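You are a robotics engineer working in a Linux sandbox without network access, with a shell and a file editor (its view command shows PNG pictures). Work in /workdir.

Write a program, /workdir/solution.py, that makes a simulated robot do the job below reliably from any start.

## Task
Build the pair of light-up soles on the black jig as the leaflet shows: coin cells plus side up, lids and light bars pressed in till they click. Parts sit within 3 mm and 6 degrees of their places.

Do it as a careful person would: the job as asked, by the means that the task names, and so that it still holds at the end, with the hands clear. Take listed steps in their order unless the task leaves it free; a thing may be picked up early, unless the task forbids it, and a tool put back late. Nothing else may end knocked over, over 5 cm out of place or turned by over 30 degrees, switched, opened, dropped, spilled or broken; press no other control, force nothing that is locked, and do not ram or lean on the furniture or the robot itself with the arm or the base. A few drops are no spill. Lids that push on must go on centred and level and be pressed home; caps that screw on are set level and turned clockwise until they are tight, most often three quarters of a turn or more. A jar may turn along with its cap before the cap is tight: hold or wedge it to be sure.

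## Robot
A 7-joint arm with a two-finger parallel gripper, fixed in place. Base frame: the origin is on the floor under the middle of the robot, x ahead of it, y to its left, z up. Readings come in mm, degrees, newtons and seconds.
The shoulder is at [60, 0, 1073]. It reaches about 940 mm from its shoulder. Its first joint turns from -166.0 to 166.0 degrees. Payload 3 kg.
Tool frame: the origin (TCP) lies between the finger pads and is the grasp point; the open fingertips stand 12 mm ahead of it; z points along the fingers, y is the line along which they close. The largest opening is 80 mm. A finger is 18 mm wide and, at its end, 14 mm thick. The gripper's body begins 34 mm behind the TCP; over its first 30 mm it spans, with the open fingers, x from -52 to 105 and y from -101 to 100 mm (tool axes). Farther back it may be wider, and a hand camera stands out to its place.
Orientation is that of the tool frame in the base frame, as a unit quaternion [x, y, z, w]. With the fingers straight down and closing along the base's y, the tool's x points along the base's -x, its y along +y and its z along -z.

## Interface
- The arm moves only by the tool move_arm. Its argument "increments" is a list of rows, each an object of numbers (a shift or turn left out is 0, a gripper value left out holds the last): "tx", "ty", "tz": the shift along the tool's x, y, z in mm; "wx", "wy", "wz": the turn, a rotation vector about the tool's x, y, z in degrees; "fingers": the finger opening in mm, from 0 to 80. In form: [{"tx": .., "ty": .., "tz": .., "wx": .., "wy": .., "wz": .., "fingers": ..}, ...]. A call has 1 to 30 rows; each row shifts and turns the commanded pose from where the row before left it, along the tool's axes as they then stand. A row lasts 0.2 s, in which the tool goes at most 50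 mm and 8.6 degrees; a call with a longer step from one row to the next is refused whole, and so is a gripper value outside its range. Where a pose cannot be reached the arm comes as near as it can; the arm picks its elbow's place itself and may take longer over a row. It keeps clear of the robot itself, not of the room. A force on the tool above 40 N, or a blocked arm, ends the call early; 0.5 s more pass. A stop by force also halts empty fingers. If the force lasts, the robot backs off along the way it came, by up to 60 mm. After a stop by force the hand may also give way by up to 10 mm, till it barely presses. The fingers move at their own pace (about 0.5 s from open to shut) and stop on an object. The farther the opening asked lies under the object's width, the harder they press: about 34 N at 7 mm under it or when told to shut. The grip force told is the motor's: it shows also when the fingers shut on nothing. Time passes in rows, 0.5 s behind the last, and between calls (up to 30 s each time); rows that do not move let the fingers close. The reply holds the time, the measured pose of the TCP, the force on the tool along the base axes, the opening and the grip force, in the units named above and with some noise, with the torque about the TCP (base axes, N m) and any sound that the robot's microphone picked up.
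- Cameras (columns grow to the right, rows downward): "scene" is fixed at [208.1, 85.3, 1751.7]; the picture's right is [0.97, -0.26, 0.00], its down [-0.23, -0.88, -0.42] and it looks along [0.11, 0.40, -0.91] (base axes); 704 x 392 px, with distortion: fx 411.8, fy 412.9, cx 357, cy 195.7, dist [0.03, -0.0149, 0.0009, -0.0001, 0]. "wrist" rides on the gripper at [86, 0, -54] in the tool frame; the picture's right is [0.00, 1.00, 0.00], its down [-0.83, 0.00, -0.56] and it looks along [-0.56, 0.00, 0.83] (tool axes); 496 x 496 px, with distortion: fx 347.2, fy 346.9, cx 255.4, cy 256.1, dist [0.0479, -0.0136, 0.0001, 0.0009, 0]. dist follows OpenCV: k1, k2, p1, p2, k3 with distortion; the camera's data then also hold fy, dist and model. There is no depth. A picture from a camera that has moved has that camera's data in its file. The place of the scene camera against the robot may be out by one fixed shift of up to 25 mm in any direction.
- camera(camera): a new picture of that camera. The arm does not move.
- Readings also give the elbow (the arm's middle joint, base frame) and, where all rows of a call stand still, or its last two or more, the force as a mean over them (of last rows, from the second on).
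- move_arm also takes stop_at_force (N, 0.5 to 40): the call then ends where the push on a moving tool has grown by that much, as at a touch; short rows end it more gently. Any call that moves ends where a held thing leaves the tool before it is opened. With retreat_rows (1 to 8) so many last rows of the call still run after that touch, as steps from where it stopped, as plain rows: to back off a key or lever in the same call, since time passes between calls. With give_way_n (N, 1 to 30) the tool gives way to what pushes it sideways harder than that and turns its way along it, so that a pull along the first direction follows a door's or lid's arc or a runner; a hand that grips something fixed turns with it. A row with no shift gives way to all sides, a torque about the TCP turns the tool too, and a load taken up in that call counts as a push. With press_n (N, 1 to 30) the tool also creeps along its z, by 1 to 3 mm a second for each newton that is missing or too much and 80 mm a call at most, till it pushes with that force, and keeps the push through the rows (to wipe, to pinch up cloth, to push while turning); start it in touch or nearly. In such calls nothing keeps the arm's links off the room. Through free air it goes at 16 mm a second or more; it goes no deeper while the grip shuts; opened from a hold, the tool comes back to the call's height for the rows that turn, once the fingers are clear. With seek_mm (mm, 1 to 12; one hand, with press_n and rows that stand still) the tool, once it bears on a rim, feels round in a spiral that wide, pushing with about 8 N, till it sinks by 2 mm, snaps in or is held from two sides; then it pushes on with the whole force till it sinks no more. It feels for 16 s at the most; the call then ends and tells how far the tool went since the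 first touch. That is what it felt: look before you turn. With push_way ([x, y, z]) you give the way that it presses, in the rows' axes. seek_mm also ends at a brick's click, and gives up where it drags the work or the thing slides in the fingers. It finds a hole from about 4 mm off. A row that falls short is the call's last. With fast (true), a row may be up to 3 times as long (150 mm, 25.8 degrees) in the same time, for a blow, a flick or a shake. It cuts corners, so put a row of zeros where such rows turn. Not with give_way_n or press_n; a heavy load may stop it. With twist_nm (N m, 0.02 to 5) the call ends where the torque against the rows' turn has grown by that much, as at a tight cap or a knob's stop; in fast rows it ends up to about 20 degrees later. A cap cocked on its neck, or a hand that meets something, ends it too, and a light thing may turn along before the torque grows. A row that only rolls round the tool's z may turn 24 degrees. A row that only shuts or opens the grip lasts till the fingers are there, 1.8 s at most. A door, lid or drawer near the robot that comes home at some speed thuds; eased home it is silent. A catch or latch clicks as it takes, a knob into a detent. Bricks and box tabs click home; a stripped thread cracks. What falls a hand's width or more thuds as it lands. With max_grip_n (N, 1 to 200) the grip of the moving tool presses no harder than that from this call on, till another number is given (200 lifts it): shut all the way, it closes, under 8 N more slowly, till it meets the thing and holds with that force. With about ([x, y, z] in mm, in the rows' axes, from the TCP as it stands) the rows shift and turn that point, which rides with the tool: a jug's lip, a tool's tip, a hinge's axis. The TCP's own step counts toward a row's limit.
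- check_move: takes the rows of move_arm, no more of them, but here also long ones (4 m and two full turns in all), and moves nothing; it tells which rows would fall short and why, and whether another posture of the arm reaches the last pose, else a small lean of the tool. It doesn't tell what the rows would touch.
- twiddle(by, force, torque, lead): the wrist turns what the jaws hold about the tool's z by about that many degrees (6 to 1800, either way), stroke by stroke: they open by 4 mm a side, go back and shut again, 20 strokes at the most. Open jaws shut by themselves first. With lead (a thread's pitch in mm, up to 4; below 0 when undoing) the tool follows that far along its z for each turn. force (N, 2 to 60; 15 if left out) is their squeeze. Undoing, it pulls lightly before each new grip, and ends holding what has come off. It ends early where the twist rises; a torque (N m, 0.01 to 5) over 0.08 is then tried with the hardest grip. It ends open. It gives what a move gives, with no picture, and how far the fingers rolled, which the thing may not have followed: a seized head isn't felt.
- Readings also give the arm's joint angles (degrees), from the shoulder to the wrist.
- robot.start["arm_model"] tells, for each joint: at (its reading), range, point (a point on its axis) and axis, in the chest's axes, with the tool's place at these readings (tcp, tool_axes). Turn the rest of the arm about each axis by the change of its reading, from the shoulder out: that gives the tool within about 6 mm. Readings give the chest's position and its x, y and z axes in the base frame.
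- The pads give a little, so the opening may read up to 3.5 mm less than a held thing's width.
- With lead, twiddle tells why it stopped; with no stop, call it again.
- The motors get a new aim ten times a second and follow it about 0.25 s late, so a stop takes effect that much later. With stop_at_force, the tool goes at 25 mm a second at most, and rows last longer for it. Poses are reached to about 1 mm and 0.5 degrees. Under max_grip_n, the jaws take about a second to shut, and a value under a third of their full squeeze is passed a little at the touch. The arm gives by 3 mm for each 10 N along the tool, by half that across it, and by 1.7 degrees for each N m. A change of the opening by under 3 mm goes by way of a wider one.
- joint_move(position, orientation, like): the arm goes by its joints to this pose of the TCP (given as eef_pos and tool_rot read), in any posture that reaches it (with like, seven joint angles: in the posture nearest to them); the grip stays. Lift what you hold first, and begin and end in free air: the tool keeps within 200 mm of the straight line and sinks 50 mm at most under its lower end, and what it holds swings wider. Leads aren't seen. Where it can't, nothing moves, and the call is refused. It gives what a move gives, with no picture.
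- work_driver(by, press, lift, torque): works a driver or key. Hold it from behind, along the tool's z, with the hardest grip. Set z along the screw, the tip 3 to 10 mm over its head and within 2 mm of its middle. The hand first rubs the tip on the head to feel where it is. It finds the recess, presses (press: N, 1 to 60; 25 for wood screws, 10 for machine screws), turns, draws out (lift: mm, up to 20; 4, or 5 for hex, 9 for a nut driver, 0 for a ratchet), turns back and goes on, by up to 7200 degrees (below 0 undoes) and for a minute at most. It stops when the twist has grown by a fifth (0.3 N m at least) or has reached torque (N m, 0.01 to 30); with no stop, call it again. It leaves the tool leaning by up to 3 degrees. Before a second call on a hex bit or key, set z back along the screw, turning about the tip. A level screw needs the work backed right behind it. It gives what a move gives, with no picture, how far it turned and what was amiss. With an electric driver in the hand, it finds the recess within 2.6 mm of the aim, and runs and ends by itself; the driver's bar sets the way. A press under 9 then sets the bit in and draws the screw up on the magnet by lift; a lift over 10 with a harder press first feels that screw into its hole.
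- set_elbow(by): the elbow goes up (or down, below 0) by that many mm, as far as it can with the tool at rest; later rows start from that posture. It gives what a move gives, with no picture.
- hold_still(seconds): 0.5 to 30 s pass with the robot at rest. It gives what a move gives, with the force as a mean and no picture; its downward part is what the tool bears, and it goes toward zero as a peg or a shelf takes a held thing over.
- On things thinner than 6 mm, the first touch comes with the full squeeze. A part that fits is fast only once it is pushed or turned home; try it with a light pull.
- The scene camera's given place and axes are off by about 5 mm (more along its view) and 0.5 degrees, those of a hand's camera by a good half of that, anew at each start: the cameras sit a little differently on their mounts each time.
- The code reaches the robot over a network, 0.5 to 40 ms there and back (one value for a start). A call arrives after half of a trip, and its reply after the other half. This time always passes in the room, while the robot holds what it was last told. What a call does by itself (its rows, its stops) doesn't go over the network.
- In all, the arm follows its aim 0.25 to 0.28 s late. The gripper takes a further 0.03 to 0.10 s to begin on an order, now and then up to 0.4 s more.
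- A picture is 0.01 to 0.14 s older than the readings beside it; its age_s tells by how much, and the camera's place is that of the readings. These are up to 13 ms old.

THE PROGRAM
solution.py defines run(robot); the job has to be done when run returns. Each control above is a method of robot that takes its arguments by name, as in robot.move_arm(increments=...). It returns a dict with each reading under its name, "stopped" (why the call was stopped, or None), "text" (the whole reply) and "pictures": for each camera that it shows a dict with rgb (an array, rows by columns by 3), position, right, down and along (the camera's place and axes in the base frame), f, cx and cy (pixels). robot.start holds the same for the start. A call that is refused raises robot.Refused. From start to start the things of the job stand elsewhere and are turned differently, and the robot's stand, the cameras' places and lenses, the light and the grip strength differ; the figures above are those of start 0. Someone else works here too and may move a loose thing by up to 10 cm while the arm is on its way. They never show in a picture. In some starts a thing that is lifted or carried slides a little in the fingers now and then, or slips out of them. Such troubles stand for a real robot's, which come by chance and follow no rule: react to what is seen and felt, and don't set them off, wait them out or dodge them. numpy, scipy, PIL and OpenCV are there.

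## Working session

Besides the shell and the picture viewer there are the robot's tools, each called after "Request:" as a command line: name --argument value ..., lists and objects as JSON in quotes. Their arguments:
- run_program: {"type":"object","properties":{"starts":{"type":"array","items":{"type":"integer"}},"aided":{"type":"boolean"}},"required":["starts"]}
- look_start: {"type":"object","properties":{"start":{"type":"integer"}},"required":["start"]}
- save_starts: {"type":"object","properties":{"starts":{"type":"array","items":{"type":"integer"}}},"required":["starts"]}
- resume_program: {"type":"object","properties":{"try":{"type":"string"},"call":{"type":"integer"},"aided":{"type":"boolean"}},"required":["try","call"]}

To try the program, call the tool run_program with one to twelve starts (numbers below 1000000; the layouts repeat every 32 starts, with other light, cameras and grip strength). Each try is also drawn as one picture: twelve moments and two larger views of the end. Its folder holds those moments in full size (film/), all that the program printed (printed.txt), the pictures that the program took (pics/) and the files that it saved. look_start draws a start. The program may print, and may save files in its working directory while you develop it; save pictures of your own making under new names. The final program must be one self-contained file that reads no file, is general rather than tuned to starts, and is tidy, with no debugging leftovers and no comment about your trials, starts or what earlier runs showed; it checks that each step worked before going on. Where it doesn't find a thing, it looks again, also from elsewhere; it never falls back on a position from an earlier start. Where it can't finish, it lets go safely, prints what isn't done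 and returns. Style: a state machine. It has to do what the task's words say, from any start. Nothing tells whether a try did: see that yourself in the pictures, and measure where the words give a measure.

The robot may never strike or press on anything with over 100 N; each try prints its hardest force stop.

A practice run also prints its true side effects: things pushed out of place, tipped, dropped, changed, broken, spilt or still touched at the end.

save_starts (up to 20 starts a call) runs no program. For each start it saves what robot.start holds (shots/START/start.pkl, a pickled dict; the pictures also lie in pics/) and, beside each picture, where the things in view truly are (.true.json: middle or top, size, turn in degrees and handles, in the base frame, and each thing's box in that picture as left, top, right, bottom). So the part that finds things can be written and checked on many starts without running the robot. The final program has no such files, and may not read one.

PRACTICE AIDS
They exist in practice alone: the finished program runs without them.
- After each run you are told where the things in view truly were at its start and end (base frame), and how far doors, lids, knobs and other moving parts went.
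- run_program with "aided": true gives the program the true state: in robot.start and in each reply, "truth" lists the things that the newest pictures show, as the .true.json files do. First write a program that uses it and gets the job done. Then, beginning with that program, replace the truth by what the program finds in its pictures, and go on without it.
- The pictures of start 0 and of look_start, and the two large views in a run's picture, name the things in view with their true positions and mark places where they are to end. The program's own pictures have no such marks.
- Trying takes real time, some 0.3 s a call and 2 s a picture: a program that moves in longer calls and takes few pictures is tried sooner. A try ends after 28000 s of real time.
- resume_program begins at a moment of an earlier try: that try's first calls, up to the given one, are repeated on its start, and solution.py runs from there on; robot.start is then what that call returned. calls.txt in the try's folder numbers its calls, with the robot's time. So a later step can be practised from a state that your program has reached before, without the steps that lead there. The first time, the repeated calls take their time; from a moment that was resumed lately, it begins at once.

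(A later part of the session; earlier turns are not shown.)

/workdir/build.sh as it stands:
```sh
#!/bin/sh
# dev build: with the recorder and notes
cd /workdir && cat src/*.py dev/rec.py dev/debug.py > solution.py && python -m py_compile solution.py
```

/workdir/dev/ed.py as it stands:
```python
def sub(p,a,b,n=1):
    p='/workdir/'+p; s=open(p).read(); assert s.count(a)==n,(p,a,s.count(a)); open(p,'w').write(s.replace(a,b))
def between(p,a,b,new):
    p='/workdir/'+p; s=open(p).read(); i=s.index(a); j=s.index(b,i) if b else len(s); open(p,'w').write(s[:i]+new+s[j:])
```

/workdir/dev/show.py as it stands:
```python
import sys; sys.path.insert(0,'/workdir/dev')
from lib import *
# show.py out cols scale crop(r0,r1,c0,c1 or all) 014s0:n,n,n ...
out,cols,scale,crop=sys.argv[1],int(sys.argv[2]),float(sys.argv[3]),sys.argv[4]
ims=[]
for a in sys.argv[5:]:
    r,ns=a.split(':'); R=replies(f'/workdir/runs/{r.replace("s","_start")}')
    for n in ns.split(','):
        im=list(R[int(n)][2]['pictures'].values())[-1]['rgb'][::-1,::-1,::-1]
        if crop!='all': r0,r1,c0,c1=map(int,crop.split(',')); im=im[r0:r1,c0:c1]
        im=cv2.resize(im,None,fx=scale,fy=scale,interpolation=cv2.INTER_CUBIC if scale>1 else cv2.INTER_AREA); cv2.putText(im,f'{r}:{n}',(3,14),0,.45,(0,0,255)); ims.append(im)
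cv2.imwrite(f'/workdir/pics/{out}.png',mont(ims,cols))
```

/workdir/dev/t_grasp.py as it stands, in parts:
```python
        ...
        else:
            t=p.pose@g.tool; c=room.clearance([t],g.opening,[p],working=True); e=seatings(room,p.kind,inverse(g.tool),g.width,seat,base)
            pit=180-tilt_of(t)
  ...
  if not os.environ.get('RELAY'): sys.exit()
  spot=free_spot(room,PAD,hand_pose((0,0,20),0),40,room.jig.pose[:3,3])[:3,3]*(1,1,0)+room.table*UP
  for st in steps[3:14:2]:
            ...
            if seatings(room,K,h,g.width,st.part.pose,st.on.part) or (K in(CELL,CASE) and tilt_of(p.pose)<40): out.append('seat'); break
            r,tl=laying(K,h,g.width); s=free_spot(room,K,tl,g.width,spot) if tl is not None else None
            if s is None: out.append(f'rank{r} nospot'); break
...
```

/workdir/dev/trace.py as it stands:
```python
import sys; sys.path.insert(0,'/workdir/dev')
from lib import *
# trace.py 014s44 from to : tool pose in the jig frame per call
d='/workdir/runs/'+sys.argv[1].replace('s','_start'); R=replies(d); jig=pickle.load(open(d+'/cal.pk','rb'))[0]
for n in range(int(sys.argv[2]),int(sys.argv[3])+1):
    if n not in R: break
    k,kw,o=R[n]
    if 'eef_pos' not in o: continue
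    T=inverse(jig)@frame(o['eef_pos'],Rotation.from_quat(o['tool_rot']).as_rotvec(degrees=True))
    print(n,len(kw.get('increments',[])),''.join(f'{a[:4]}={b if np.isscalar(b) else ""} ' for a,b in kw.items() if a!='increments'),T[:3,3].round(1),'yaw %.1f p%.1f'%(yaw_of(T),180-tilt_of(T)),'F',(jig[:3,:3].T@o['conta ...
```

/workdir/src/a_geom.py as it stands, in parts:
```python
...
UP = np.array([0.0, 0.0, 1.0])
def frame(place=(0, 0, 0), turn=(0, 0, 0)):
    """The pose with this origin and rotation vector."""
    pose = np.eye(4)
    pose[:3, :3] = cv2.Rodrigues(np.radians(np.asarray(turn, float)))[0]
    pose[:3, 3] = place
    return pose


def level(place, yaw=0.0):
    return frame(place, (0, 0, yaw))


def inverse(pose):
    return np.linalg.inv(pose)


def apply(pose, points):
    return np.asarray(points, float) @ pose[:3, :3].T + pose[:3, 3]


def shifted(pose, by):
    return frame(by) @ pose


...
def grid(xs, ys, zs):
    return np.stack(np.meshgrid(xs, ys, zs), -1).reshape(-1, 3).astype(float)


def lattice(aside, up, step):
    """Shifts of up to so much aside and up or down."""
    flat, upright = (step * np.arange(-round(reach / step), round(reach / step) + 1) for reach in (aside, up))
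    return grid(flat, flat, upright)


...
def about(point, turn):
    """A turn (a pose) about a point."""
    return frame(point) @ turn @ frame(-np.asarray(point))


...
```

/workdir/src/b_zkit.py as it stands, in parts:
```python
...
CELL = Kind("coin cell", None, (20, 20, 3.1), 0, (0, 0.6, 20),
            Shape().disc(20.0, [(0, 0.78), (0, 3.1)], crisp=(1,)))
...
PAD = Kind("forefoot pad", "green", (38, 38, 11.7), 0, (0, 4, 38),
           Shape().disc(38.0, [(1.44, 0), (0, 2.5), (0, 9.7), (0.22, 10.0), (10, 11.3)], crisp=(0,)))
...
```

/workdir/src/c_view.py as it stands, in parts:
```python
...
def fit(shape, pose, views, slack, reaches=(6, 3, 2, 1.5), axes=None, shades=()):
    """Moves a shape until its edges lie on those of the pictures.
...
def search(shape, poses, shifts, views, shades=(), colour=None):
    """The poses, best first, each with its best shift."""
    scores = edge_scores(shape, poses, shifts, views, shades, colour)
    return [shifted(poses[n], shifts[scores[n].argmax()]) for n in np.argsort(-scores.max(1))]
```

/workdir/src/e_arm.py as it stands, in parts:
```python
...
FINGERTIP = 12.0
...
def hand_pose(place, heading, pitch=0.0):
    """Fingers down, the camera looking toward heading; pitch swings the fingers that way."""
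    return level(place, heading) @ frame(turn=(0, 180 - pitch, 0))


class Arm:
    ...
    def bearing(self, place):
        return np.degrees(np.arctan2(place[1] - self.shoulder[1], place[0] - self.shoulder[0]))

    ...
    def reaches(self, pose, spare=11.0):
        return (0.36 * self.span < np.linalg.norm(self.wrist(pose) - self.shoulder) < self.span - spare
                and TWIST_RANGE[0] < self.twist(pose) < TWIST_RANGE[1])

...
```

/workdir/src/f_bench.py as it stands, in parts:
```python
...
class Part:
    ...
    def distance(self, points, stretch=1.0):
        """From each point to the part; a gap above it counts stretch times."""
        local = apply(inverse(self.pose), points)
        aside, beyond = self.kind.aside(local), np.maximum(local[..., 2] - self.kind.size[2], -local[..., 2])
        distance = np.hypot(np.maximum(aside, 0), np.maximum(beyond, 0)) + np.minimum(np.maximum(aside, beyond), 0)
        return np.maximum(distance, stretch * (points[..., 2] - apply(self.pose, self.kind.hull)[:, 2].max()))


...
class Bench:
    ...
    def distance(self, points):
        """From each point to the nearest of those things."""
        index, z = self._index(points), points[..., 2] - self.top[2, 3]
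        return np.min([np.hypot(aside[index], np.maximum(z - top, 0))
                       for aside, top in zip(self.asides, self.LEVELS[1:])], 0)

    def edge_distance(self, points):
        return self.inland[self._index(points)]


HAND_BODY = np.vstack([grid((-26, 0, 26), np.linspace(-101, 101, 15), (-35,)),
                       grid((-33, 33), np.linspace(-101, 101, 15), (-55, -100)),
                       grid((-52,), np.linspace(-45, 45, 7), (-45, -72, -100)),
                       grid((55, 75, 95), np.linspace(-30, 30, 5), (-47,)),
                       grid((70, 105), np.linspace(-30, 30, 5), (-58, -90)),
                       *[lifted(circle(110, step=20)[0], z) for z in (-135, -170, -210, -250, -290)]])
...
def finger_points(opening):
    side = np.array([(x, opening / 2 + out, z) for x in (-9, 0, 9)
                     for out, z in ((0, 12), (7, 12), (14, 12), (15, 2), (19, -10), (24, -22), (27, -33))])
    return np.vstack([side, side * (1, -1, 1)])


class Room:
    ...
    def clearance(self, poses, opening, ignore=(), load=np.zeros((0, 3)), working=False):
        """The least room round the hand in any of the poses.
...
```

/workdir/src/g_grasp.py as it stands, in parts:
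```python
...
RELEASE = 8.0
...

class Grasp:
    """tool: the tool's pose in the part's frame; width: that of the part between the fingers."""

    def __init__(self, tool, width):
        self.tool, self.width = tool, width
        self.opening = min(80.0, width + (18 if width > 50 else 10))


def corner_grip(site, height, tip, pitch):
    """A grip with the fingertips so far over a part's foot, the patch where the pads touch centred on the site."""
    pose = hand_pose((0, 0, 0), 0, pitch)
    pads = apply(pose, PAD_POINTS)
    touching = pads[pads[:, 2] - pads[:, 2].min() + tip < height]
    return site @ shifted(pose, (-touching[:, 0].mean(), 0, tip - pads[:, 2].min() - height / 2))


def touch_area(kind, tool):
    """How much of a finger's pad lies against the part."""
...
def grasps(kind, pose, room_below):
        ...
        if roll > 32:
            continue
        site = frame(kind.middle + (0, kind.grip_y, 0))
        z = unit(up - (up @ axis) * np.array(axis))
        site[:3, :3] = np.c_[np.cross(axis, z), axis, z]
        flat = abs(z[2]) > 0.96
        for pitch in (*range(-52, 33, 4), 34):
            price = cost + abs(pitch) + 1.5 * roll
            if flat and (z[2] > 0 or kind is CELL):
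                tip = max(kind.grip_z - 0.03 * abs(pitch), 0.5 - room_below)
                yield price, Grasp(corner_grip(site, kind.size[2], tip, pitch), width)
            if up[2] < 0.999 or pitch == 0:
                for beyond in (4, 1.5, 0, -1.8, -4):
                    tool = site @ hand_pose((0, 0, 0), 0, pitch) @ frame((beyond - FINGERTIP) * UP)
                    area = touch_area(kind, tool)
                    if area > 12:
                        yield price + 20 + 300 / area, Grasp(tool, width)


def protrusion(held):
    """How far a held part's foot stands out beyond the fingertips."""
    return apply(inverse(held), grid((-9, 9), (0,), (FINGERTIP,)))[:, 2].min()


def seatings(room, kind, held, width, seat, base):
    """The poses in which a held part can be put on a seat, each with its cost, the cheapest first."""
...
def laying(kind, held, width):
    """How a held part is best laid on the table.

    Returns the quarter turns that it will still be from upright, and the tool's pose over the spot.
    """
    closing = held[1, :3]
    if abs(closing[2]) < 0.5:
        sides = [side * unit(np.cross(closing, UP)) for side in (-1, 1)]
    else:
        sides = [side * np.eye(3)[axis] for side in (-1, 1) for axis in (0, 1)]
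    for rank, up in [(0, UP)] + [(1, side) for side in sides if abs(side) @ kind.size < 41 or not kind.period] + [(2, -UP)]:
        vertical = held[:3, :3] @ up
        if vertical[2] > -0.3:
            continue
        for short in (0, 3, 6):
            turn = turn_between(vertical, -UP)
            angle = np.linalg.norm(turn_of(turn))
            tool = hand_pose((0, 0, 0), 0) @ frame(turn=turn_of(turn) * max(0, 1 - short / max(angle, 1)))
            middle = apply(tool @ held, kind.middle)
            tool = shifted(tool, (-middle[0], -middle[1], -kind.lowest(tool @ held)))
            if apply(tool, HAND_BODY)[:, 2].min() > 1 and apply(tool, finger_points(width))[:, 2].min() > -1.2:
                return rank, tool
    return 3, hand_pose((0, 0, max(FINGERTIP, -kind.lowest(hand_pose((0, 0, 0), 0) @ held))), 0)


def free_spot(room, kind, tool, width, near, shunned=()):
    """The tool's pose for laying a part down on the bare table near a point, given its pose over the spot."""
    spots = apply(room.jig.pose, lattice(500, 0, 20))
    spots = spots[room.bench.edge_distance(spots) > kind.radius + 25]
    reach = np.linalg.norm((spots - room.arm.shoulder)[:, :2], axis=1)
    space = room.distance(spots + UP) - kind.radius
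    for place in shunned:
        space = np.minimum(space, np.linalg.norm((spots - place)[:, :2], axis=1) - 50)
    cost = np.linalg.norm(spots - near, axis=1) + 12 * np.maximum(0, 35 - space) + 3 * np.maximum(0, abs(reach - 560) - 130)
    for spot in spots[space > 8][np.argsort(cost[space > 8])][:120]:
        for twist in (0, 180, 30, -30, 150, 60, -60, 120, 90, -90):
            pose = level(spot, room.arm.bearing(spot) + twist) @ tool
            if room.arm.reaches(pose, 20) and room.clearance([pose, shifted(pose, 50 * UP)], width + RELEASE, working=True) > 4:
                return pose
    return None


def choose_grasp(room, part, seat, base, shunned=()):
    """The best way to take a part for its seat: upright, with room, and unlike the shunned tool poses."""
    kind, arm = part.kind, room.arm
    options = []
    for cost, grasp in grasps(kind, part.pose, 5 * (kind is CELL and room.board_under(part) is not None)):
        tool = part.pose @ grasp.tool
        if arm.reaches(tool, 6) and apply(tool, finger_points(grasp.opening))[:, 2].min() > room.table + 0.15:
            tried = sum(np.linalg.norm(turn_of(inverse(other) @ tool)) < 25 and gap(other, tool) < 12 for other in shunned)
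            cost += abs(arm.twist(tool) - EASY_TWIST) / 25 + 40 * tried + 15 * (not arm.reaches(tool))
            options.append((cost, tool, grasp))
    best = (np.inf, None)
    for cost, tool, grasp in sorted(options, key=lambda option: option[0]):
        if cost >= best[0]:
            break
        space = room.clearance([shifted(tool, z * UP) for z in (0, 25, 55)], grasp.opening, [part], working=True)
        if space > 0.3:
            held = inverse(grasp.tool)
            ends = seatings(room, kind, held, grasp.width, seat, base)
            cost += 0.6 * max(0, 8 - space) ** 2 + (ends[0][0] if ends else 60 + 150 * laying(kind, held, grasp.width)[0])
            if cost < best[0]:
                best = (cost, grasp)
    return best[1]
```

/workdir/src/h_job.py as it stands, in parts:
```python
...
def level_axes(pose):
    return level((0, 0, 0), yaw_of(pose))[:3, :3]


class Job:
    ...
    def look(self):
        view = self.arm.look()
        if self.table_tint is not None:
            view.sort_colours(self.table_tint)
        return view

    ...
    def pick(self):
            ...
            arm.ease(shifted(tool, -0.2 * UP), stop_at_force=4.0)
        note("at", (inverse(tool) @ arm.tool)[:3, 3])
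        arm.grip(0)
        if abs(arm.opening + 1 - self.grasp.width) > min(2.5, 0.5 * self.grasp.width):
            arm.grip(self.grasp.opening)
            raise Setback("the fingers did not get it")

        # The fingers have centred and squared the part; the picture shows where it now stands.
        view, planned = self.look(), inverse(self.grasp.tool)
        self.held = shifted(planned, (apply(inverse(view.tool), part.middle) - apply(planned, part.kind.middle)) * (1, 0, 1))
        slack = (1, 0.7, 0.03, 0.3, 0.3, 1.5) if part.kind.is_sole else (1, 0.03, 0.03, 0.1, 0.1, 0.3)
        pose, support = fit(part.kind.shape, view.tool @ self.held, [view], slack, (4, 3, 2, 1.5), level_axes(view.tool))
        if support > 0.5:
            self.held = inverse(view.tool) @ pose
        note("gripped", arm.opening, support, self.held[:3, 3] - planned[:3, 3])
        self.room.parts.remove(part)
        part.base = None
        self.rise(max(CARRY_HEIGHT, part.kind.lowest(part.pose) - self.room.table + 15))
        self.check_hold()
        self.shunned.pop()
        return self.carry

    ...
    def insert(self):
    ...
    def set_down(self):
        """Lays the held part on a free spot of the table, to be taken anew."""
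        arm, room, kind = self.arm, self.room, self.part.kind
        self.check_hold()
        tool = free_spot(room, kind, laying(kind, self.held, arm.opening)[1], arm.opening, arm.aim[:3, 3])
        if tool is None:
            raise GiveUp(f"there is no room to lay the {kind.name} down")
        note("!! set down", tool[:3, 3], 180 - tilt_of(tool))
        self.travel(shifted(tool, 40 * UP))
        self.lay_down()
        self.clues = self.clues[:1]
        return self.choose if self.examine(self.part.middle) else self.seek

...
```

View /workdir/pics/a.png

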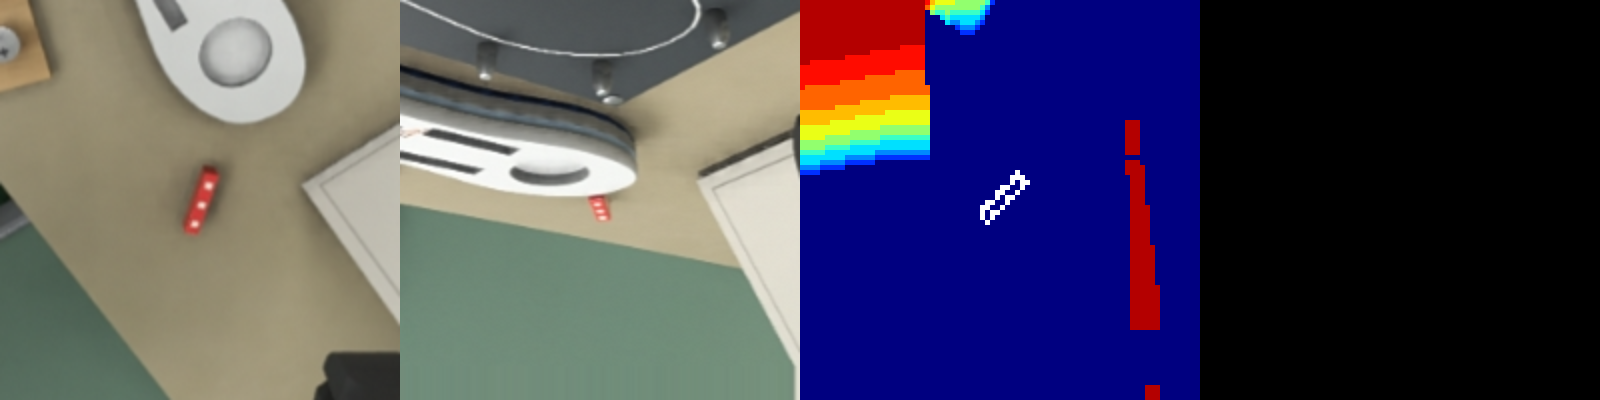

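```bash
cd /workdir && python - <<'EOF'
import sys; sys.path.insert(0,'dev')
from ed import *
between('src/g_grasp.py','''            if flat and (z[2] > 0 or kind is CELL):''','def protrusion','''            if flat and (z[2] > 0 or kind is CELL):
                tip = max(kind.grip_z - 0.03 * abs(pitch), 0.5 - room_below)
                for along in (0, -7, 7, -14, 14, -19, 19):
                    if along == 0 or (kind.period and abs(along) < abs(site[:3, 0]) @ kind.size - 24 < 30):
                        tool = corner_grip(site @ frame((along, 0, 0)), kind.size[2], tip, pitch)
                        yield price + abs(along) ** 1.3, Grasp(tool, width)
            if up[2] < 0.999 or pitch == 0:
                for offset in grid((0, -5, 5), (0,), (4, 1.5, 0, -1.8, -4)):
                    tool = site @ hand_pose((0, 0, 0), 0, pitch) @ frame(offset - FINGERTIP * UP)
                    area = touch_area(kind, tool)
                    if area > 9:
                        yield price + 20 + abs(offset[0]) + 300 / area, Grasp(tool, width)


''')
sub('src/g_grasp.py','''            if apply(tool, HAND_BODY)[:, 2].min() > 1 and apply(tool, finger_points(width))[:, 2].min() > -1.2:
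                return rank, tool
''','''            fall = max(0, -apply(tool, finger_points(width))[:, 2].min())
            if apply(tool, HAND_BODY)[:, 2].min() + fall > 1 and fall < (4 if kind is CELL and rank == 0 else 1.2):
                return rank, shifted(tool, fall * UP)
''')
between('src/g_grasp.py','def free_spot','def choose_grasp','''def free_spot(room, kind, held, width):
    """The tool's pose for laying a held part on the bare table nearby, where it can well be taken again."""
    arm = room.arm
    rank, tool = laying(kind, held, width)
    # A part on its side is set upright by a grasp that leans toward its top.
    top = (tool @ held)[:3, 2]
    retake = hand_pose((0, 0, 22), np.degrees(np.arctan2(-top[1], -top[0])), 32) if rank == 1 else tool
    spots = apply(room.jig.pose, lattice(500, 0, 20))
    spots = spots[room.bench.edge_distance(spots) > kind.radius + 25]
    reach = np.linalg.norm((spots - arm.shoulder)[:, :2], axis=1)
    space = room.distance(spots + UP) - kind.radius
    cost = (np.linalg.norm(spots - arm.aim[:3, 3], axis=1) + 12 * np.maximum(0, 35 - space)
            + 3 * np.maximum(0, abs(reach - 560) - 130))
    for spot in spots[space > 8][np.argsort(cost[space > 8])][:120]:
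        for twist in (0, 180, 30, -30, 150, 60, -60, 120, 90, -90):
            place = level(spot, arm.bearing(spot) + twist)
            poses = [place @ tool, place @ retake, shifted(place @ tool, 50 * UP)]
            if all(arm.reaches(pose, 20) for pose in poses) and room.clearance(poses, width + RELEASE, working=True) > 4:
                return poses[0]
    return None


''')
sub('src/h_job.py',"free_spot(room, kind, laying(kind, self.held, arm.opening)[1], arm.opening, arm.aim[:3, 3])","free_spot(room, kind, self.held, arm.opening)")
sub('dev/t_grasp.py',"free_spot(room,PAD,hand_pose((0,0,20),0),40,room.jig.pose[:3,3])","free_spot(room,PAD,inverse(hand_pose((0,0,20),0)),40)")
sub('dev/t_grasp.py',"free_spot(room,K,tl,g.width,spot) if tl is not None else None","free_spot(room,K,h,g.width)")
EOF
(python dev/t_grasp.py runs/012_start{37,39,43,44,51} > /tmp/a.txt 2>&1 & RELAY=1 python dev/t_grasp.py runs/014_start44 > /tmp/b.txt 2>&1; wait); cat /tmp/a.txt /tmp/b.txt | grep -v '35, 0\|^blue'; ./build.sh
```

```text
37 2s cell p4 tw4 c25 | bar p16 tw32 c9 relay long | bar p12 tw176 c3
39 2s cell p24 tw30 c9 | bar p20 tw72 c6 relay long
43 2s cell p16 tw59 c9 | bar p32 tw20 c8
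44 2s cell p4 tw65 c5 | cell p4 tw-58 c6 | bar p20 tw94 c9 | red light bar NONE [859.04 252.98] | pad p20 tw-73 c8
51 2s bar p4 tw-15 c5 | pad p4 tw49 c9 | pad p32 tw193 c5
44 2s cell p0 tw67 c6 | cell p4 tw-66 c9 | bar p4 tw94 c9 | red light bar NONE [859.18 252.83] | pad p20 tw-79 c13
battery case (0, 90, 0) 3s p44 w35 a113 seat
battery case (0, 180, 0) 4s p24 w29 a154 -> rank1 p60 tilt96; p32 w29 a239 seat
coin cell (0, 90, 0) 4s p52 w20 a18 -> rank0 p32 tilt6; p12 w20 a14 seat
coin cell (0, 180, 0) 7s p52 w20 a7 -> rank1 p32 tilt96; p32 w20 a16 -> rank0 p52 tilt6; p12 w20 a14 seat
battery lid (0, 90, 0) 2s p44 w35 a57 seat
battery lid (0, 180, 0) 3s p24 w29 a82 -> rank1 p60 tilt96; p34 w29 a84 seat
red light bar (0, 90, 0) 1s p44 w44 a12 seat
red light bar (0, 180, 0) 3s p52 w44 a31 -> rank1 p32 tilt96; p44 w44 a12 seat
forefoot pad (0, 90, 0) 4s p48 w38 a52 seat
forefoot pad (0, 180, 0) 18s p24 w38 a66 -> rank1 p60 tilt96; p50 w38 a52 seat
```

```bash
cd /workdir && python - <<'EOF'
import sys; sys.path.insert(0,'dev')
from ed import *
between('src/g_grasp.py','class Grasp','def corner_grip','''class Grasp:
    """tool: the tool's pose in the part's frame; width: that of the part between the fingers.

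    With a skew the hand is turned against a slim part, which swings square as the fingers shut;
    held is then the part's pose in the tool's frame.
    """

    def __init__(self, tool, width, skew=0):
        self.held, self.width = inverse(tool), width
        self.tool = about(apply(tool, (0, 0, 8)), level((0, 0, 0), skew)) @ tool if skew else tool
        self.opening = min(80.0, width + (18 if width > 50 else 10) + 0.45 * abs(skew))


''')
sub('src/g_grasp.py','''                        yield price + abs(along) ** 1.3, Grasp(tool, width)
''','''                        for skew in (0, -15, 15, -28, 28, -40, 40) if width < 10 and abs(pitch) < 22 else (0,):
                            yield price + abs(along) ** 1.3 + 2.5 * abs(skew), Grasp(tool, width, skew)
''')
sub('src/g_grasp.py','''            held = inverse(grasp.tool)
            ends = seatings(room, kind, held, grasp.width, seat, base)
            cost += 0.6 * max(0, 8 - space) ** 2 + (ends[0][0] if ends else 60 + 150 * laying(kind, held, grasp.width)[0])
''','''            ends = seatings(room, kind, grasp.held, grasp.width, seat, base)
            cost += ends[0][0] if ends else 60 + 150 * laying(kind, grasp.held, grasp.width)[0]
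            cost += 0.6 * max(0, 8 - space) ** 2
''')
between('src/h_job.py','''        view, planned = self.look(), inverse(self.grasp.tool)''','''        if support > 0.5:
            self.held''','''        view, planned = self.look(), self.grasp.held
        self.held = shifted(planned, (inverse(view.tool) @ tool)[:3, 3] * (1, 0, 1))
        axes = level_axes(view.tool)
        guess = search(part.kind.shape, [view.tool @ self.held], np.outer(np.arange(-3, 3.1, 0.5), axes[:, 0]), [view])[0]
        slack = (1, 0.7, 0.03, 0.3, 0.3, 1.5) if part.kind.is_sole else (1, 0.03, 0.03, 0.1, 0.1, 0.3)
        pose, support = fit(part.kind.shape, guess, [view], slack, (4, 3, 2, 1.5), axes)
''')
sub('dev/t_grasp.py',"inverse(g.tool)","g.held",2)
EOF
(python dev/t_grasp.py runs/012_start{37,39,43} > /tmp/a.txt 2>&1 & python dev/t_grasp.py runs/01?_start44 > /tmp/b.txt 2>&1; wait); cat /tmp/a.txt /tmp/b.txt; ./build.sh
```

```text
37 4s cell p4 tw4 c25 | bar p16 tw32 c9 relay long | bar p12 tw176 c3
39 4s cell p24 tw30 c9 | bar p20 tw72 c6 relay long
43 2s cell p16 tw59 c9 | bar p32 tw20 c8
44 3s cell p4 tw65 c5 | cell p4 tw-58 c6 | bar p20 tw94 c9 | bar p16 tw10 c5 | pad p20 tw-73 c8
44 3s cell p0 tw67 c6 | cell p4 tw-66 c9 | bar p4 tw94 c9 | bar p16 tw10 c5 | pad p20 tw-79 c13
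```

Request:
run_program --starts '[0,34,39,44]'

```text
start 0: the program ran to its end; ended at 609 s after 479 calls; force stops 2, the hardest at 40 N; side effects: none; picture: runs/015_start0/film.png
truly, at the start (base frame, mm): left trainer sole middle [246.0, 597.0, 751.0], turned -44.0 degrees; battery case middle [362.0, 218.0, 748.0], turned 87.0 degrees; coin cell middle [158.0, 631.0, 759.0], turned -20.0 degrees; forefoot pad middle [235.0, 811.0, 746.0], turned -134.0 degrees; right trainer sole middle [506.0, 325.0, 751.0], turned -50.0 degrees; battery case middle [317.0, 288.0, 748.0], turned 125.0 degrees; coin cell middle [606.0, 299.0, 759.0], turned -59.0 degrees; forefoot pad middle [540.0, 193.0, 746.0], turned -95.0 degrees; light bar middle [112.0, 562.0, 746.0], turned -144.0 degrees; light bar middle [125.0, 483.0, 746.0], turned 100.0 degrees; battery lid middle [26.0, 531.0, 744.0], turned -19.0 degrees; light bar middle [431.0, 185.0, 746.0], turned -47.0 degrees; light bar middle [312.0, 190.0, 746.0], turned -167.0 degrees; battery lid middle [426.0, 119.0, 744.0], turned -143.0 degrees; small top block middle [-28.0, 603.0, 757.0], turned -42.0 degrees; medium top block middle [-82.0, 660.0, 758.0], turned -47.0 degrees
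truly, at the end (base frame, mm): left trainer sole middle [343.0, 493.0, 761.0], turned -44.0 degrees; forefoot pad middle [376.0, 525.0, 772.0], turned -149.0 degrees; right trainer sole middle [417.0, 420.0, 761.0], turned -45.0 degrees; forefoot pad middle [449.0, 454.0, 772.0], turned 178.0 degrees; light bar middle [327.0, 500.0, 771.0], turned 136.0 degrees; light bar middle [350.0, 477.0, 771.0], turned -45.0 degrees; battery lid middle [303.0, 451.0, 775.0], turned -44.0 degrees; light bar middle [425.0, 404.0, 771.0], turned -45.0 degrees; light bar middle [401.0, 427.0, 771.0], turned 134.0 degrees; battery lid middle [376.0, 379.0, 775.0], turned 135.0 degrees; light-up sole leaflet middle [610.0, 581.0, 873.0], turned -48.0 degrees; parts board middle [606.0, 299.0, 748.0], turned -59.0 degrees; parts board middle [158.0, 631.0, 748.0], turned -20.0 degrees; medium heel part middle [134.0, 763.0, 770.0], turned -42.0 degrees; large top block middle [42.0, 673.0, 759.0], turned -43.0 degrees
left sole: it is not where it was
battery lid in the right sole: it does not go home
Both soles are built.

start 34: the program ran to its end; ended at 561 s after 472 calls; force stops 0; side effects: none; picture: runs/015_start34/film.png
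truly, at the start (base frame, mm): left trainer sole middle [278.0, 757.0, 751.0], turned -36.0 degrees; battery case middle [205.0, 565.0, 748.0], turned 64.0 degrees; coin cell middle [193.0, 834.0, 759.0], turned -14.0 degrees; forefoot pad middle [249.0, 501.0, 746.0], turned 130.0 degrees; right trainer sole middle [559.0, 526.0, 751.0], turned -49.0 degrees; battery case middle [423.0, 411.0, 748.0], turned 64.0 degrees; coin cell middle [670.0, 486.0, 759.0], turned -44.0 degrees; forefoot pad middle [607.0, 421.0, 746.0], turned 63.0 degrees; light bar middle [132.0, 642.0, 746.0], turned -173.0 degrees; light bar middle [332.0, 430.0, 746.0], turned 173.0 degrees; battery lid middle [87.0, 724.0, 744.0], turned -67.0 degrees; light bar middle [465.0, 372.0, 746.0], turned 108.0 degrees; light bar middle [540.0, 368.0, 746.0], turned -146.0 degrees; battery lid middle [493.0, 309.0, 744.0], turned 159.0 degrees
truly, at the end (base frame, mm): left trainer sole middle [378.0, 669.0, 761.0], turned -45.0 degrees; battery case middle [336.0, 628.0, 767.0], turned -45.0 degrees; forefoot pad middle [411.0, 700.0, 772.0], turned 69.0 degrees; right trainer sole middle [451.0, 597.0, 761.0], turned -45.0 degrees; battery case middle [410.0, 556.0, 767.0], turned -45.0 degrees; forefoot pad middle [483.0, 630.0, 772.0], turned 43.0 degrees; light bar middle [361.0, 676.0, 771.0], turned 135.0 degrees; light bar middle [384.0, 653.0, 771.0], turned 135.0 degrees; battery lid middle [336.0, 628.0, 775.0], turned -45.0 degrees; light bar middle [458.0, 581.0, 771.0], turned 134.0 degrees; light bar middle [435.0, 604.0, 771.0], turned 135.0 degrees; battery lid middle [410.0, 556.0, 775.0], turned 134.0 degrees; light-up sole leaflet middle [616.0, 764.0, 873.0], turned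 -46.0 degrees; parts board middle [670.0, 486.0, 748.0], turned -44.0 degrees; medium heel part middle [170.0, 940.0, 770.0], turned -42.0 degrees; large top block middle [77.0, 849.0, 759.0], turned -43.0 degrees
battery lid in the left sole: it does not lie in its place
Both soles are built.

start 39: the program ran to its end; ended at 259 s after 194 calls; force stops 0; side effects: none; picture: runs/015_start39/film.png
truly, at the start (base frame, mm): left trainer sole middle [282.0, 672.0, 751.0], turned -42.0 degrees; battery case middle [152.0, 467.0, 748.0], turned 32.0 degrees; coin cell middle [245.0, 824.0, 759.0], turned -53.0 degrees; forefoot pad middle [179.0, 534.0, 746.0], turned -144.0 degrees; right trainer sole middle [520.0, 391.0, 751.0], turned -43.0 degrees; battery case middle [431.0, 301.0, 748.0], turned -145.0 degrees; coin cell middle [599.0, 342.0, 759.0], turned -33.0 degrees; forefoot pad middle [267.0, 329.0, 746.0], turned 26.0 degrees; light bar middle [133.0, 652.0, 746.0], turned -162.0 degrees; light bar middle [93.0, 688.0, 746.0], turned 158.0 degrees; battery lid middle [76.0, 599.0, 744.0], turned 83.0 degrees; light bar middle [453.0, 232.0, 746.0], turned -125.0 degrees; light bar middle [225.0, 430.0, 746.0], turned 175.0 degrees; battery lid middle [500.0, 261.0, 744.0], turned -149.0 degrees; parts board middle [599.0, 342.0, 748.0], turned -33.0 degrees
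truly, at the end (base frame, mm): left trainer sole middle [342.0, 564.0, 761.0], turned -45.0 degrees; battery case middle [301.0, 522.0, 767.0], turned -46.0 degrees; coin cell middle [300.0, 522.0, 772.0], turned -125.0 degrees; forefoot pad middle [179.0, 534.0, 746.0], turned -144.0 degrees; right trainer sole middle [416.0, 491.0, 761.0], turned -44.0 degrees; battery case middle [374.0, 449.0, 767.0], turned 136.0 degrees; coin cell middle [374.0, 449.0, 772.0], turned -40.0 degrees; forefoot pad middle [267.0, 329.0, 746.0], turned 26.0 degrees; light bar middle [133.0, 652.0, 746.0], turned -162.0 degrees; light bar middle [93.0, 688.0, 746.0], turned 158.0 degrees; battery lid middle [76.0, 599.0, 744.0], turned 83.0 degrees; light bar middle [225.0, 430.0, 746.0], turned 175.0 degrees; battery lid middle [500.0, 261.0, 744.0], turned -149.0 degrees; parts board middle [599.0, 342.0, 748.0], turned -33.0 degrees; light-up sole leaflet middle [570.0, 726.0, 873.0], turned -36.0 degrees; parts board middle [245.0, 824.0, 748.0], turned -53.0 degrees
coin cell in the right sole: it lies beside its place
Stopped: the fingers cannot get at the coin cell. Not done: coin cell in the right sole, battery lid in the left sole, battery lid in the right sole, red light bar in the left sole, red light bar in the right sole, blue light bar in the left sole, blue light bar in the right sole, forefoot pad in the left sole, forefoot pad in the right sole.

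start 44: the program ran to its end; ended at 635 s after 505 calls; force stops 0; side effects: none; picture: runs/015_start44/film.png
truly, at the start (base frame, mm): left trainer sole middle [444.0, 416.0, 751.0], turned -42.0 degrees; battery case middle [264.0, 276.0, 748.0], turned -178.0 degrees; coin cell middle [335.0, 502.0, 759.0], turned -72.0 degrees; forefoot pad middle [508.0, 659.0, 746.0], turned -56.0 degrees; right trainer sole middle [728.0, 208.0, 751.0], turned -45.0 degrees; battery case middle [482.0, 83.0, 748.0], turned -6.0 degrees; coin cell middle [781.0, 115.0, 759.0], turned -62.0 degrees; forefoot pad middle [612.0, -64.0, 746.0], turned -135.0 degrees; light bar middle [228.0, 373.0, 746.0], turned 70.0 degrees; light bar middle [309.0, 367.0, 746.0], turned 149.0 degrees; battery lid middle [364.0, 302.0, 744.0], turned 126.0 degrees; light bar middle [859.0, 253.0, 746.0], turned -91.0 degrees; light bar middle [606.0, 106.0, 746.0], turned 111.0 degrees; battery lid middle [577.0, 39.0, 744.0], turned -73.0 degrees; large top block middle [219.0, 496.0, 759.0], turned -43.0 degrees; small top block middle [149.0, 426.0, 757.0], turned -42.0 degrees
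truly, at the end (base frame, mm): left trainer sole middle [521.0, 317.0, 761.0], turned -44.0 degrees; battery case middle [551.0, 201.0, 767.0], turned 134.0 degrees; forefoot pad middle [552.0, 348.0, 772.0], turned 6.0 degrees; right trainer sole middle [593.0, 242.0, 761.0], turned -45.0 degrees; forefoot pad middle [624.0, 275.0, 772.0], turned -103.0 degrees; light bar middle [504.0, 323.0, 771.0], turned -44.0 degrees; light bar middle [576.0, 249.0, 771.0], turned 135.0 degrees; battery lid middle [481.0, 274.0, 775.0], turned 136.0 degrees; light bar middle [600.0, 226.0, 771.0], turned -45.0 degrees; light bar middle [528.0, 300.0, 771.0], turned 136.0 degrees; battery lid middle [551.0, 201.0, 775.0], turned -46.0 degrees; light-up sole leaflet middle [734.0, 519.0, 873.0], turned -39.0 degrees; parts board middle [781.0, 115.0, 748.0], turned -62.0 degrees; parts board middle [335.0, 502.0, 748.0], turned -72.0 degrees; medium heel part middle [311.0, 587.0, 770.0], turned -42.0 degrees; large top block middle [219.0, 496.0, 759.0], turned -43.0 degrees
battery lid in the left sole: it does not go home
battery lid in the left sole: it does not go home
Both soles are built.
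```

```bash
cd /workdir; grep -n -i "stopped" runs/015_start0/log.txt | grep -v "stop_at_force" | cut -c1-330; awk '/== battery lid/,/== red/' runs/015_start0/steps.txt; echo; awk '/== battery case in the right/,/== coin/' runs/015_start0/steps.txt; echo 39; tail -32 runs/015_start39/steps.txt
```

```text
135:135 move_arm 2 {'press_n': 9.0, 'seek_mm': 3.5, 'push_way': [-0.0012095282851158063, 0.0002648370385155728, 0.9999992334500415]} t: 191.4 | eef_pos: [374.9, 380.0, 784.4] | tool_rot: [-0.382, 0.924, 0.001, 0.0] | contact_force: [1.1, 0.5, -0.5] | mean force: [-0.48, -1.5, 7.08] | moment: [0.01, 0.0, 0.02] | opening: 28.1 | f
359:359 move_arm 5 {} t: 465.4 | eef_pos: [424.3, 404.1, 784.5] | tool_rot: [-0.387, 0.922, -0.001, -0.002] | contact_force: [0.0, -0.8, 0.2] | mean force: [-0.63, -0.14, 1.16] | moment: [0.04, 0.03, 0.03] | opening: 14.1 | finger_force: 0.1 | joint angles: [34.5, 29.8, 12.0, 126.6, -14.1, 25.1, 12.3] | stops so far: 2, the hard
195 == battery lid in the left sole [26.3 531.3 740.4] pitch 12.00 twist -22.68 width 28.90
197 track battery lid 1.00 [0.0 -0.1] -0.07
200 at [0.3 0.3 0.2]
202 gripped 28.30 0.75 [0.1 -0.0 -0.2]
205 in hand 0.97 0.97 [0.0 0.0 0.2] [-0.0 0.4 -0.0]
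205 track left sole 0.90 [-0.0 -0.3] -0.06
211 in hand 0.99 1.00 [0.0 -0.0 0.2] [0.0 0.3 0.0]
211 over [-1.8 0.7 -6.1]
212 down [-0.1 -0.0 0.1] limit 3.58 [1.0 1.4 0.8] snap
216 track battery lid 0.95 [-0.0 0.4] 0.00
219 pressed 12 0.12 snap
220 == battery lid in the right sole [426.1 118.7 740.3] pitch 0.00 twist 109.14 width 28.90
222 track battery lid 1.00 [-0.4 -0.0] 0.02
228 at [0.1 0.0 0.4]
230 gripped 28.20 0.99 [-0.5 0.0 -0.4]
233 in hand 0.98 0.99 [-0.0 0.0 -0.0] [-0.1 -0.4 0.0]
233 track right sole 0.88 [-0.1 0.1] 0.00
236 in hand 0.93 0.93 [-0.0 0.0 -0.0] [-0.1 -0.3 0.1]
236 over [0.2 0.3 -6.7]
237 down [-0.7 -0.4 2.1] limit 3.52 [-0.1 -0.4 -0.5] 
241 track battery lid 0.76 [-0.5 0.2] 0.16
244 pressed 12 1.67 
245 pressed 28 1.37 snap
246 pressed 12 1.77 snap
247 pressed 28 1.47 snap
248 !! it does not go home
254 sighting 0.95 [51.1 -56.3 36.2]
260 sighting 0.95 [51.1 -57.2 36.2]
260 examined 1.00 [51.3 -56.2 34.4] 0.39
260 found [51.3 -56.2 34.4] 0.39
260 == battery lid in the right sole [375.4 380.5 770.5] pitch 0.38 twist -6.04 width 28.90
262 track battery lid 0.96 [0.2 0.3] 0.04
268 at [-0.2 0.1 -0.2]
270 gripped 28.20 0.98 [0.1 0.0 0.2]
273 in hand 1.00 1.00 [-0.0 0.0 0.0] [-0.1 -0.5 0.0]
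273 track right sole 0.88 [-0.4 0.8] 0.15
279 in hand 1.00 1.00 [-0.1 0.0 0.1] [-0.1 -0.8 0.0]
279 over [-2.4 -0.1 -11.8]
280 down [0.1 2.5 10.0] limit 2.88 [-0.6 0.2 -0.9] 
281 !! felt [1.4 -0.1 9.1]
282 !! set down [463.8 286.8 755.0] 0.01
292 sighting 0.97 [180.0 -58.8 14.2]
292 examined 0.97 [180.6 -59.3 15.1] 0.41
292 found [180.6 -59.3 15.1] 0.41
292 == battery lid in the right sole [464.5 286.8 751.2] pitch 0.38 twist 0.35 width 28.90
294 track battery lid 1.00 [0.2 0.1] -0.06
300 at [-0.2 0.5 -0.4]
302 gripped 28.40 0.94 [0.5 -0.0 0.4]
305 in hand 0.98 0.99 [-0.0 -0.0 0.1] [0.0 -0.3 -0.0]
305 track right sole 0.82 [0.1 -0.9] 0.61
308 in hand 0.94 0.97 [-0.0 -0.0 0.0] [0.0 -0.2 0.0]
308 over [0.2 -0.3 -6.4]
309 down [0.5 -0.2 -0.3] limit 2.76 [-1.1 -1.1 0.5] 
313 track battery lid 0.96 [0.3 -0.1] 0.30
316 pressed 12 0.26 
317 pressed 28 -0.14 
318 == red light bar in the left sole [112.2 561.9 739.6] pitch 0.02 twist 41.47 width 8.90

117 == battery case in the right sole [362.0 217.8 740.2] pitch 0.01 twist -39.14 width 28.70
119 track battery case 0.95 [0.1 0.1] 0.12
122 at [-0.3 0.3 0.7]
124 gripped 28.10 0.67 [-1.8 -0.0 0.7]
127 in hand 0.60 0.60 [-0.1 -0.0 0.0] [0.0 -0.3 0.0]
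127 track right sole 0.92 [0.2 -0.3] -0.01
133 in hand 0.64 0.64 [-0.0 -0.0 0.0] [0.0 -0.3 0.0]
133 over [0.6 -0.7 -15.7]
134 down [0.3 0.2 11.6] limit 8.96 [1.0 0.0 0.2] 
135 !! felt [-0.2 3.8 7.7]
139 track battery case 1.00 [0.0 1.9] -0.00
142 pressed 5 0.19 
143 == coin cell in the left sole [158.0 630.2 756.6] pitch 0.04 twist 26.26 width 20
39
118 in hand 0.97 1.00 [-0.5 -0.0 0.4] [0.1 0.7 0.0]
118 track right sole 0.82 [-0.3 -0.6] -0.18
124 in hand 0.79 0.80 [0.1 0.0 0.0] [0.0 0.5 -0.0]
124 over [0.3 0.4 -15.6]
125 down [0.1 -0.2 7.9] limit 9.44 [0.2 -0.3 0.5] 
129 track battery case 0.99 [1.3 0.2] 0.00
132 pressed 5 -0.33 
133 == coin cell in the left sole [244.5 824.0 757.2] pitch 24.00 twist 32.51 width 20
135 track coin cell 0.90 [0.1 -0.6] -0.00
140 at [0.3 -0.4 -0.2]
142 gripped 18.20 0.78 [-2.1 -0.0 0.8]
145 in hand 0.73 0.72 [-1.9 0.0 -0.0] [-0.1 34.2 -0.0]
149 in hand 0.78 0.89 [-0.0 0.0 -0.1] [-0.1 -1.1 -0.0]
149 over [-2.7 0.3 -5.4]
150 down [-0.4 0.2 3.9] limit 5.16 [0.3 -0.4 0.4] 
154 track coin cell 1.00 [-0.1 -0.2] -0.00
157 pressed 5 -0.02 
158 == coin cell in the right sole [598.6 342.0 757.1] pitch 0.00 twist 20.92 width 20
160 track coin cell 0.84 [-0.3 0.3] -0.00
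166 at [0.0 0.5 0.2]
168 gripped 18.30 0.88 [-0.1 -0.0 -0.2]
171 in hand 0.79 0.79 [0.0 -0.0 -0.0] [0.1 0.1 -0.0]
171 track right sole 0.81 [1.1 0.4] 0.92
177 in hand 0.85 0.85 [0.0 -0.0 -0.1] [0.1 0.6 -0.0]
177 over [-0.1 0.4 -6.4]
178 down [0.4 0.5 3.2] limit 4.50 [-0.3 -1.0 0.2] 
182 track coin cell 1.00 [-2.4 -0.7] 0.00
182 !! it lies beside its place
188 sighting 0.75 [52.0 -58.9 32.5]
194 sighting 0.74 [52.2 -58.7 33.7]
194 examined 0.65 [51.7 -59.6 33.1] 105.01
194 found [51.7 -59.6 33.1] 105.01
```

```bash
cd /workdir && awk '/== battery lid in the left/,/== battery lid in the right/' runs/015_start44/steps.txt; echo; awk '/== battery case in the left/,/== battery case in the right/' runs/015_start44/steps.txt; echo 34; awk '/== battery lid in the left/,/== battery lid in the right/' runs/015_start34/steps.txt
```

```text
183 == battery lid in the left sole [364.1 302.2 740.8] pitch 0.00 twist -8.94 width 28.90
185 track battery lid 0.99 [0.1 0.2] -0.29
188 at [-0.4 -0.7 -0.4]
190 gripped 28.40 0.93 [0.3 -0.0 0.6]
193 in hand 0.99 0.99 [-0.0 0.0 0.1] [-0.0 -0.3 -0.1]
193 track left sole 0.93 [0.1 0.2] -0.02
199 in hand 0.99 0.99 [-0.0 -0.0 0.0] [0.0 -0.3 -0.1]
199 over [0.2 -0.7 -7.0]
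200 down [0.0 -0.6 2.1] limit 2.51 [0.3 -0.5 0.8] 
204 track battery lid 0.90 [-0.1 0.4] 0.06
207 pressed 12 1.35 
208 pressed 28 0.95 
209 pressed 12 1.45 
210 pressed 28 1.05 
211 !! it does not go home
217 sighting 0.98 [-49.7 -58.4 36.2]
223 sighting 0.96 [-49.7 -59.3 36.2]
223 examined 0.98 [-49.3 -58.2 35.7] 1.08
223 found [-49.3 -58.2 35.7] 1.08
223 == battery lid in the left sole [479.5 273.4 772.0] pitch 1.06 twist 11.93 width 28.90
225 track battery lid 0.98 [0.2 0.0] -0.15
231 at [-0.4 -0.4 0.0]
233 gripped 28.20 0.89 [0.6 -0.0 0.1]
236 in hand 0.91 0.95 [-0.0 0.0 0.3] [-0.2 -0.5 0.1]
236 track left sole 0.91 [0.6 0.5] 0.26
240 in hand 0.93 0.96 [-0.0 0.0 0.2] [-0.2 -0.3 0.1]
240 over [0.2 -0.2 -6.8]
241 down [-0.0 -0.4 1.7] limit 3.04 [0.7 0.0 0.6] 
245 track battery lid 0.91 [-0.1 0.9] 0.48
248 pressed 12 1.85 
249 pressed 28 1.15 
250 pressed 12 1.75 
251 pressed 28 1.15 
252 !! it does not go home
258 sighting 0.98 [-48.8 -57.7 36.2]
264 sighting 0.95 [-48.8 -58.6 36.2]
264 examined 0.98 [-48.5 -57.5 35.7] 0.94
264 found [-48.5 -57.5 35.7] 0.94
264 == battery lid in the left sole [480.6 273.3 772.0] pitch 0.94 twist 12.80 width 28.90
266 track battery lid 0.86 [0.3 0.0] -0.16
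270 at [-0.5 0.8 0.3]
272 gripped 28.10 0.60 [-0.6 -0.0 -0.0]
275 in hand 0.59 0.64 [-0.0 0.0 0.2] [-0.2 -0.3 0.1]
275 track left sole 0.95 [-0.1 0.3] 0.62
281 in hand 0.56 0.62 [0.3 0.0 -3.3] [-0.1 -16.1 0.1]
281 over [0.4 0.3 -6.4]
282 down [0.2 -0.3 1.9] limit 3.15 [0.3 -0.6 0.4] 
286 track battery lid 0.96 [-0.2 0.0] -0.47
289 pressed 12 -0.36 snap
290 == battery lid in the right sole [577.5 38.7 740.1] pitch 0.00 twist 13.28 width 28.90

83 == battery case in the left sole [481.9 82.4 739.8] pitch 0.01 twist 72.28 width 28.70
85 track battery case 1.00 [-0.4 0.5] 0.39
91 at [-0.0 0.1 0.0]
93 gripped 27.80 0.87 [0.5 -0.0 0.0]
96 in hand 0.91 0.91 [-0.5 -0.0 0.5] [0.0 0.8 -0.1]
96 track left sole 0.88 [0.2 -0.3] 0.01
101 in hand 0.90 0.89 [0.1 -0.0 0.1] [0.0 0.5 -0.0]
101 over [-0.1 -0.3 -15.8]
102 down [0.1 0.6 8.1] limit 9.61 [-0.4 0.1 0.2] 
106 track battery case 0.99 [0.9 0.5] 0.00
109 pressed 5 -0.24 
110 == battery case in the right sole [264.1 275.0 740.0] pitch 0.01 twist 38.40 width 28.70
34
188 == battery lid in the left sole [87.2 723.9 739.8] pitch 4.00 twist 25.28 width 34.80
190 track battery lid 1.00 [-0.3 -0.0] -0.17
196 at [-0.6 0.0 -0.3]
198 gripped 34.00 0.77 [-0.5 -0.0 0.9]
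201 in hand 0.76 0.75 [-0.0 -0.0 0.2] [0.2 0.1 -0.1]
201 track left sole 0.88 [0.2 -0.1] -0.33
207 in hand 0.71 0.87 [0.5 -0.0 -3.4] [0.1 -19.5 -0.1]
207 !! slid
209 in hand 0.55 0.66 [-0.1 -0.0 0.4] [0.0 -1.0 -0.0]
209 track left sole 0.86 [-0.2 0.0] 0.14
212 in hand 0.76 0.94 [4.7 0.0 1.4] [-0.0 -39.1 0.1]
212 !! slid
214 in hand 0.50 0.94 [-1.5 0.0 -7.6] [-0.0 7.4 0.0]
214 !! slid
216 in hand 0.49 0.50 [8.5 0.0 -6.9] [-0.0 -41.4 0.0]
216 track left sole 0.96 [-0.1 -0.1] 0.12
221 in hand 0.51 0.81 [-0.7 -0.0 -8.4] [0.0 6.6 -0.1]
221 !! slid
223 in hand 0.21 0.72 [1.4 -0.0 -10.1] [0.0 -5.7 -0.2]
223 !! slid
225 in hand 0.71 0.68 [0.1 0.0 -0.4] [-0.0 0.9 0.0]
225 track left sole 0.95 [0.1 -0.0] 0.05
228 in hand 0.73 0.73 [0.0 -0.0 -0.2] [0.0 0.1 0.1]
228 over [5.3 -0.2 -4.9]
229 down [0.7 -0.1 -2.5] limit 1.30 [-0.3 0.2 -0.3] 
233 track battery lid 0.48 [0.1 -4.4] -0.19
233 !! it does not lie in its place
239 sighting 0.98 [-40.1 -60.1 36.2]
245 sighting 0.97 [-40.1 -60.9 36.2]
245 examined 0.91 [-40.3 -60.4 37.7] 5.29
245 found [-40.2 -60.8 38.5] 0.00
245 == battery lid in the left sole [342.6 618.5 774.5] pitch 0.00 twist -20.94 width 28.90
247 track battery lid 0.87 [0.0 0.6] -0.11
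253 at [-0.3 0.0 -0.4]
255 gripped 28.00 0.48 [-0.3 0.0 0.4]
258 in hand 0.44 0.62 [-0.7 0.0 -8.7] [0.0 28.8 -0.1]
258 !! slid
260 in hand 0.36 0.49 [3.8 0.0 -1.0] [0.1 -27.7 0.1]
264 in hand 0.34 0.60 [3.7 -0.0 -0.4] [-0.0 -29.3 -0.1]
264 !! slid
266 in hand 0.23 0.30 [3.3 -0.0 2.6] [0.1 -16.7 0.0]
266 track left sole 0.75 [-0.3 -0.3] -0.12
270 in hand 0.19 0.58 [-9.2 0.0 -9.9] [0.0 45.7 -0.1]
270 !! slid
272 in hand 0.28 0.52 [5.2 -0.0 -7.0] [-0.0 -15.8 -0.0]
275 in hand 0.22 0.44 [-0.0 -0.0 -0.5] [-0.0 -0.4 0.0]
275 over [-4.8 0.1 -4.7]
276 down [-0.1 0.2 -2.0] limit 1.30 [-0.1 1.3 -0.6] 
280 track battery lid 0.96 [0.2 2.1] -0.18
283 pressed 12 0.34 snap
284 == battery lid in the right sole [493.1 308.0 740.2] pitch 0.00 twist 33.89 width 28.90
```

```bash
cd /workdir && grep -n "^135 \|^359 \|^358 " runs/015_start0/log.txt | sed 's/.*finger_force/ff/' | cut -c1-600; python dev/trace.py 015s0 355 362; python dev/show.py a 6 1.25 110,310,140,340 015s0:124,133,139,230,236,241,273,279,313 015s34:198,201,207,212,233,255,258 015s44:106,204,245,286 015s39:118,129,171,182
```

```text
ff: 34.1 | joint angles: [48.6, 23.9, 1.5, 137.3, -1.6, 18.7, 6.4] | the tool went since the first touch: [2.3, 2.9, -3.7] | stops so far: 1, the hardest at 40 N | stopped in row 2: the force on the tool passed its limit at 40 N (the readings are from after the stop); the commanded pose is now the measured one
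ff: 33.8 | joint angles: [34.6, 29.8, 11.9, 126.6, -14.2, 25.1, 12.5] | stops so far: 1, the hardest at 40 N | stopped in row 11: the force on the tool changed by as much as was asked; the commanded pose now lies on the row's line, as far along as the tool got
ff: 0.1 | joint angles: [34.5, 29.8, 12.0, 126.6, -14.1, 25.1, 12.3] | stops so far: 2, the hardest at 40 N | stopped in row 2: the force on the tool passed its limit at 40 N (the readings are from after the stop); the commanded pose is now the measured one
355 1 give=12.0  [70.  -5.3 42. ] yaw 90.0 p0.4 F [0. 0. 0.] 8.4 34.0  
356 1 give=12.0  [69.8 -5.4 42.1] yaw 90.1 p0.3 F [-0.  0.  0.] 8.4 34.1  
358 13 give=2.0 stop=5.0  [69.6 -4.7 33.9] yaw 90.6 p0.3 F [-0.  0.  0.] 8.4 33.8 in row 11: the force on the tool chan 
359 5  [69.1 -4.9 34.2] yaw 90.6 p0.3 F [ 1. -1.  0.] 14.1 0.1 in row 2: the force on the tool passe 
360 3 give=12.0  [69.4 -4.6 58.8] yaw 90.6 p0.3 F [ 1. -1. -0.] 14.1 0.0  
361 2  [69.6 -5.4 85. ] yaw 90.1 p0.1 F [ 0. -1.  0.] 0.0 26.2  
```

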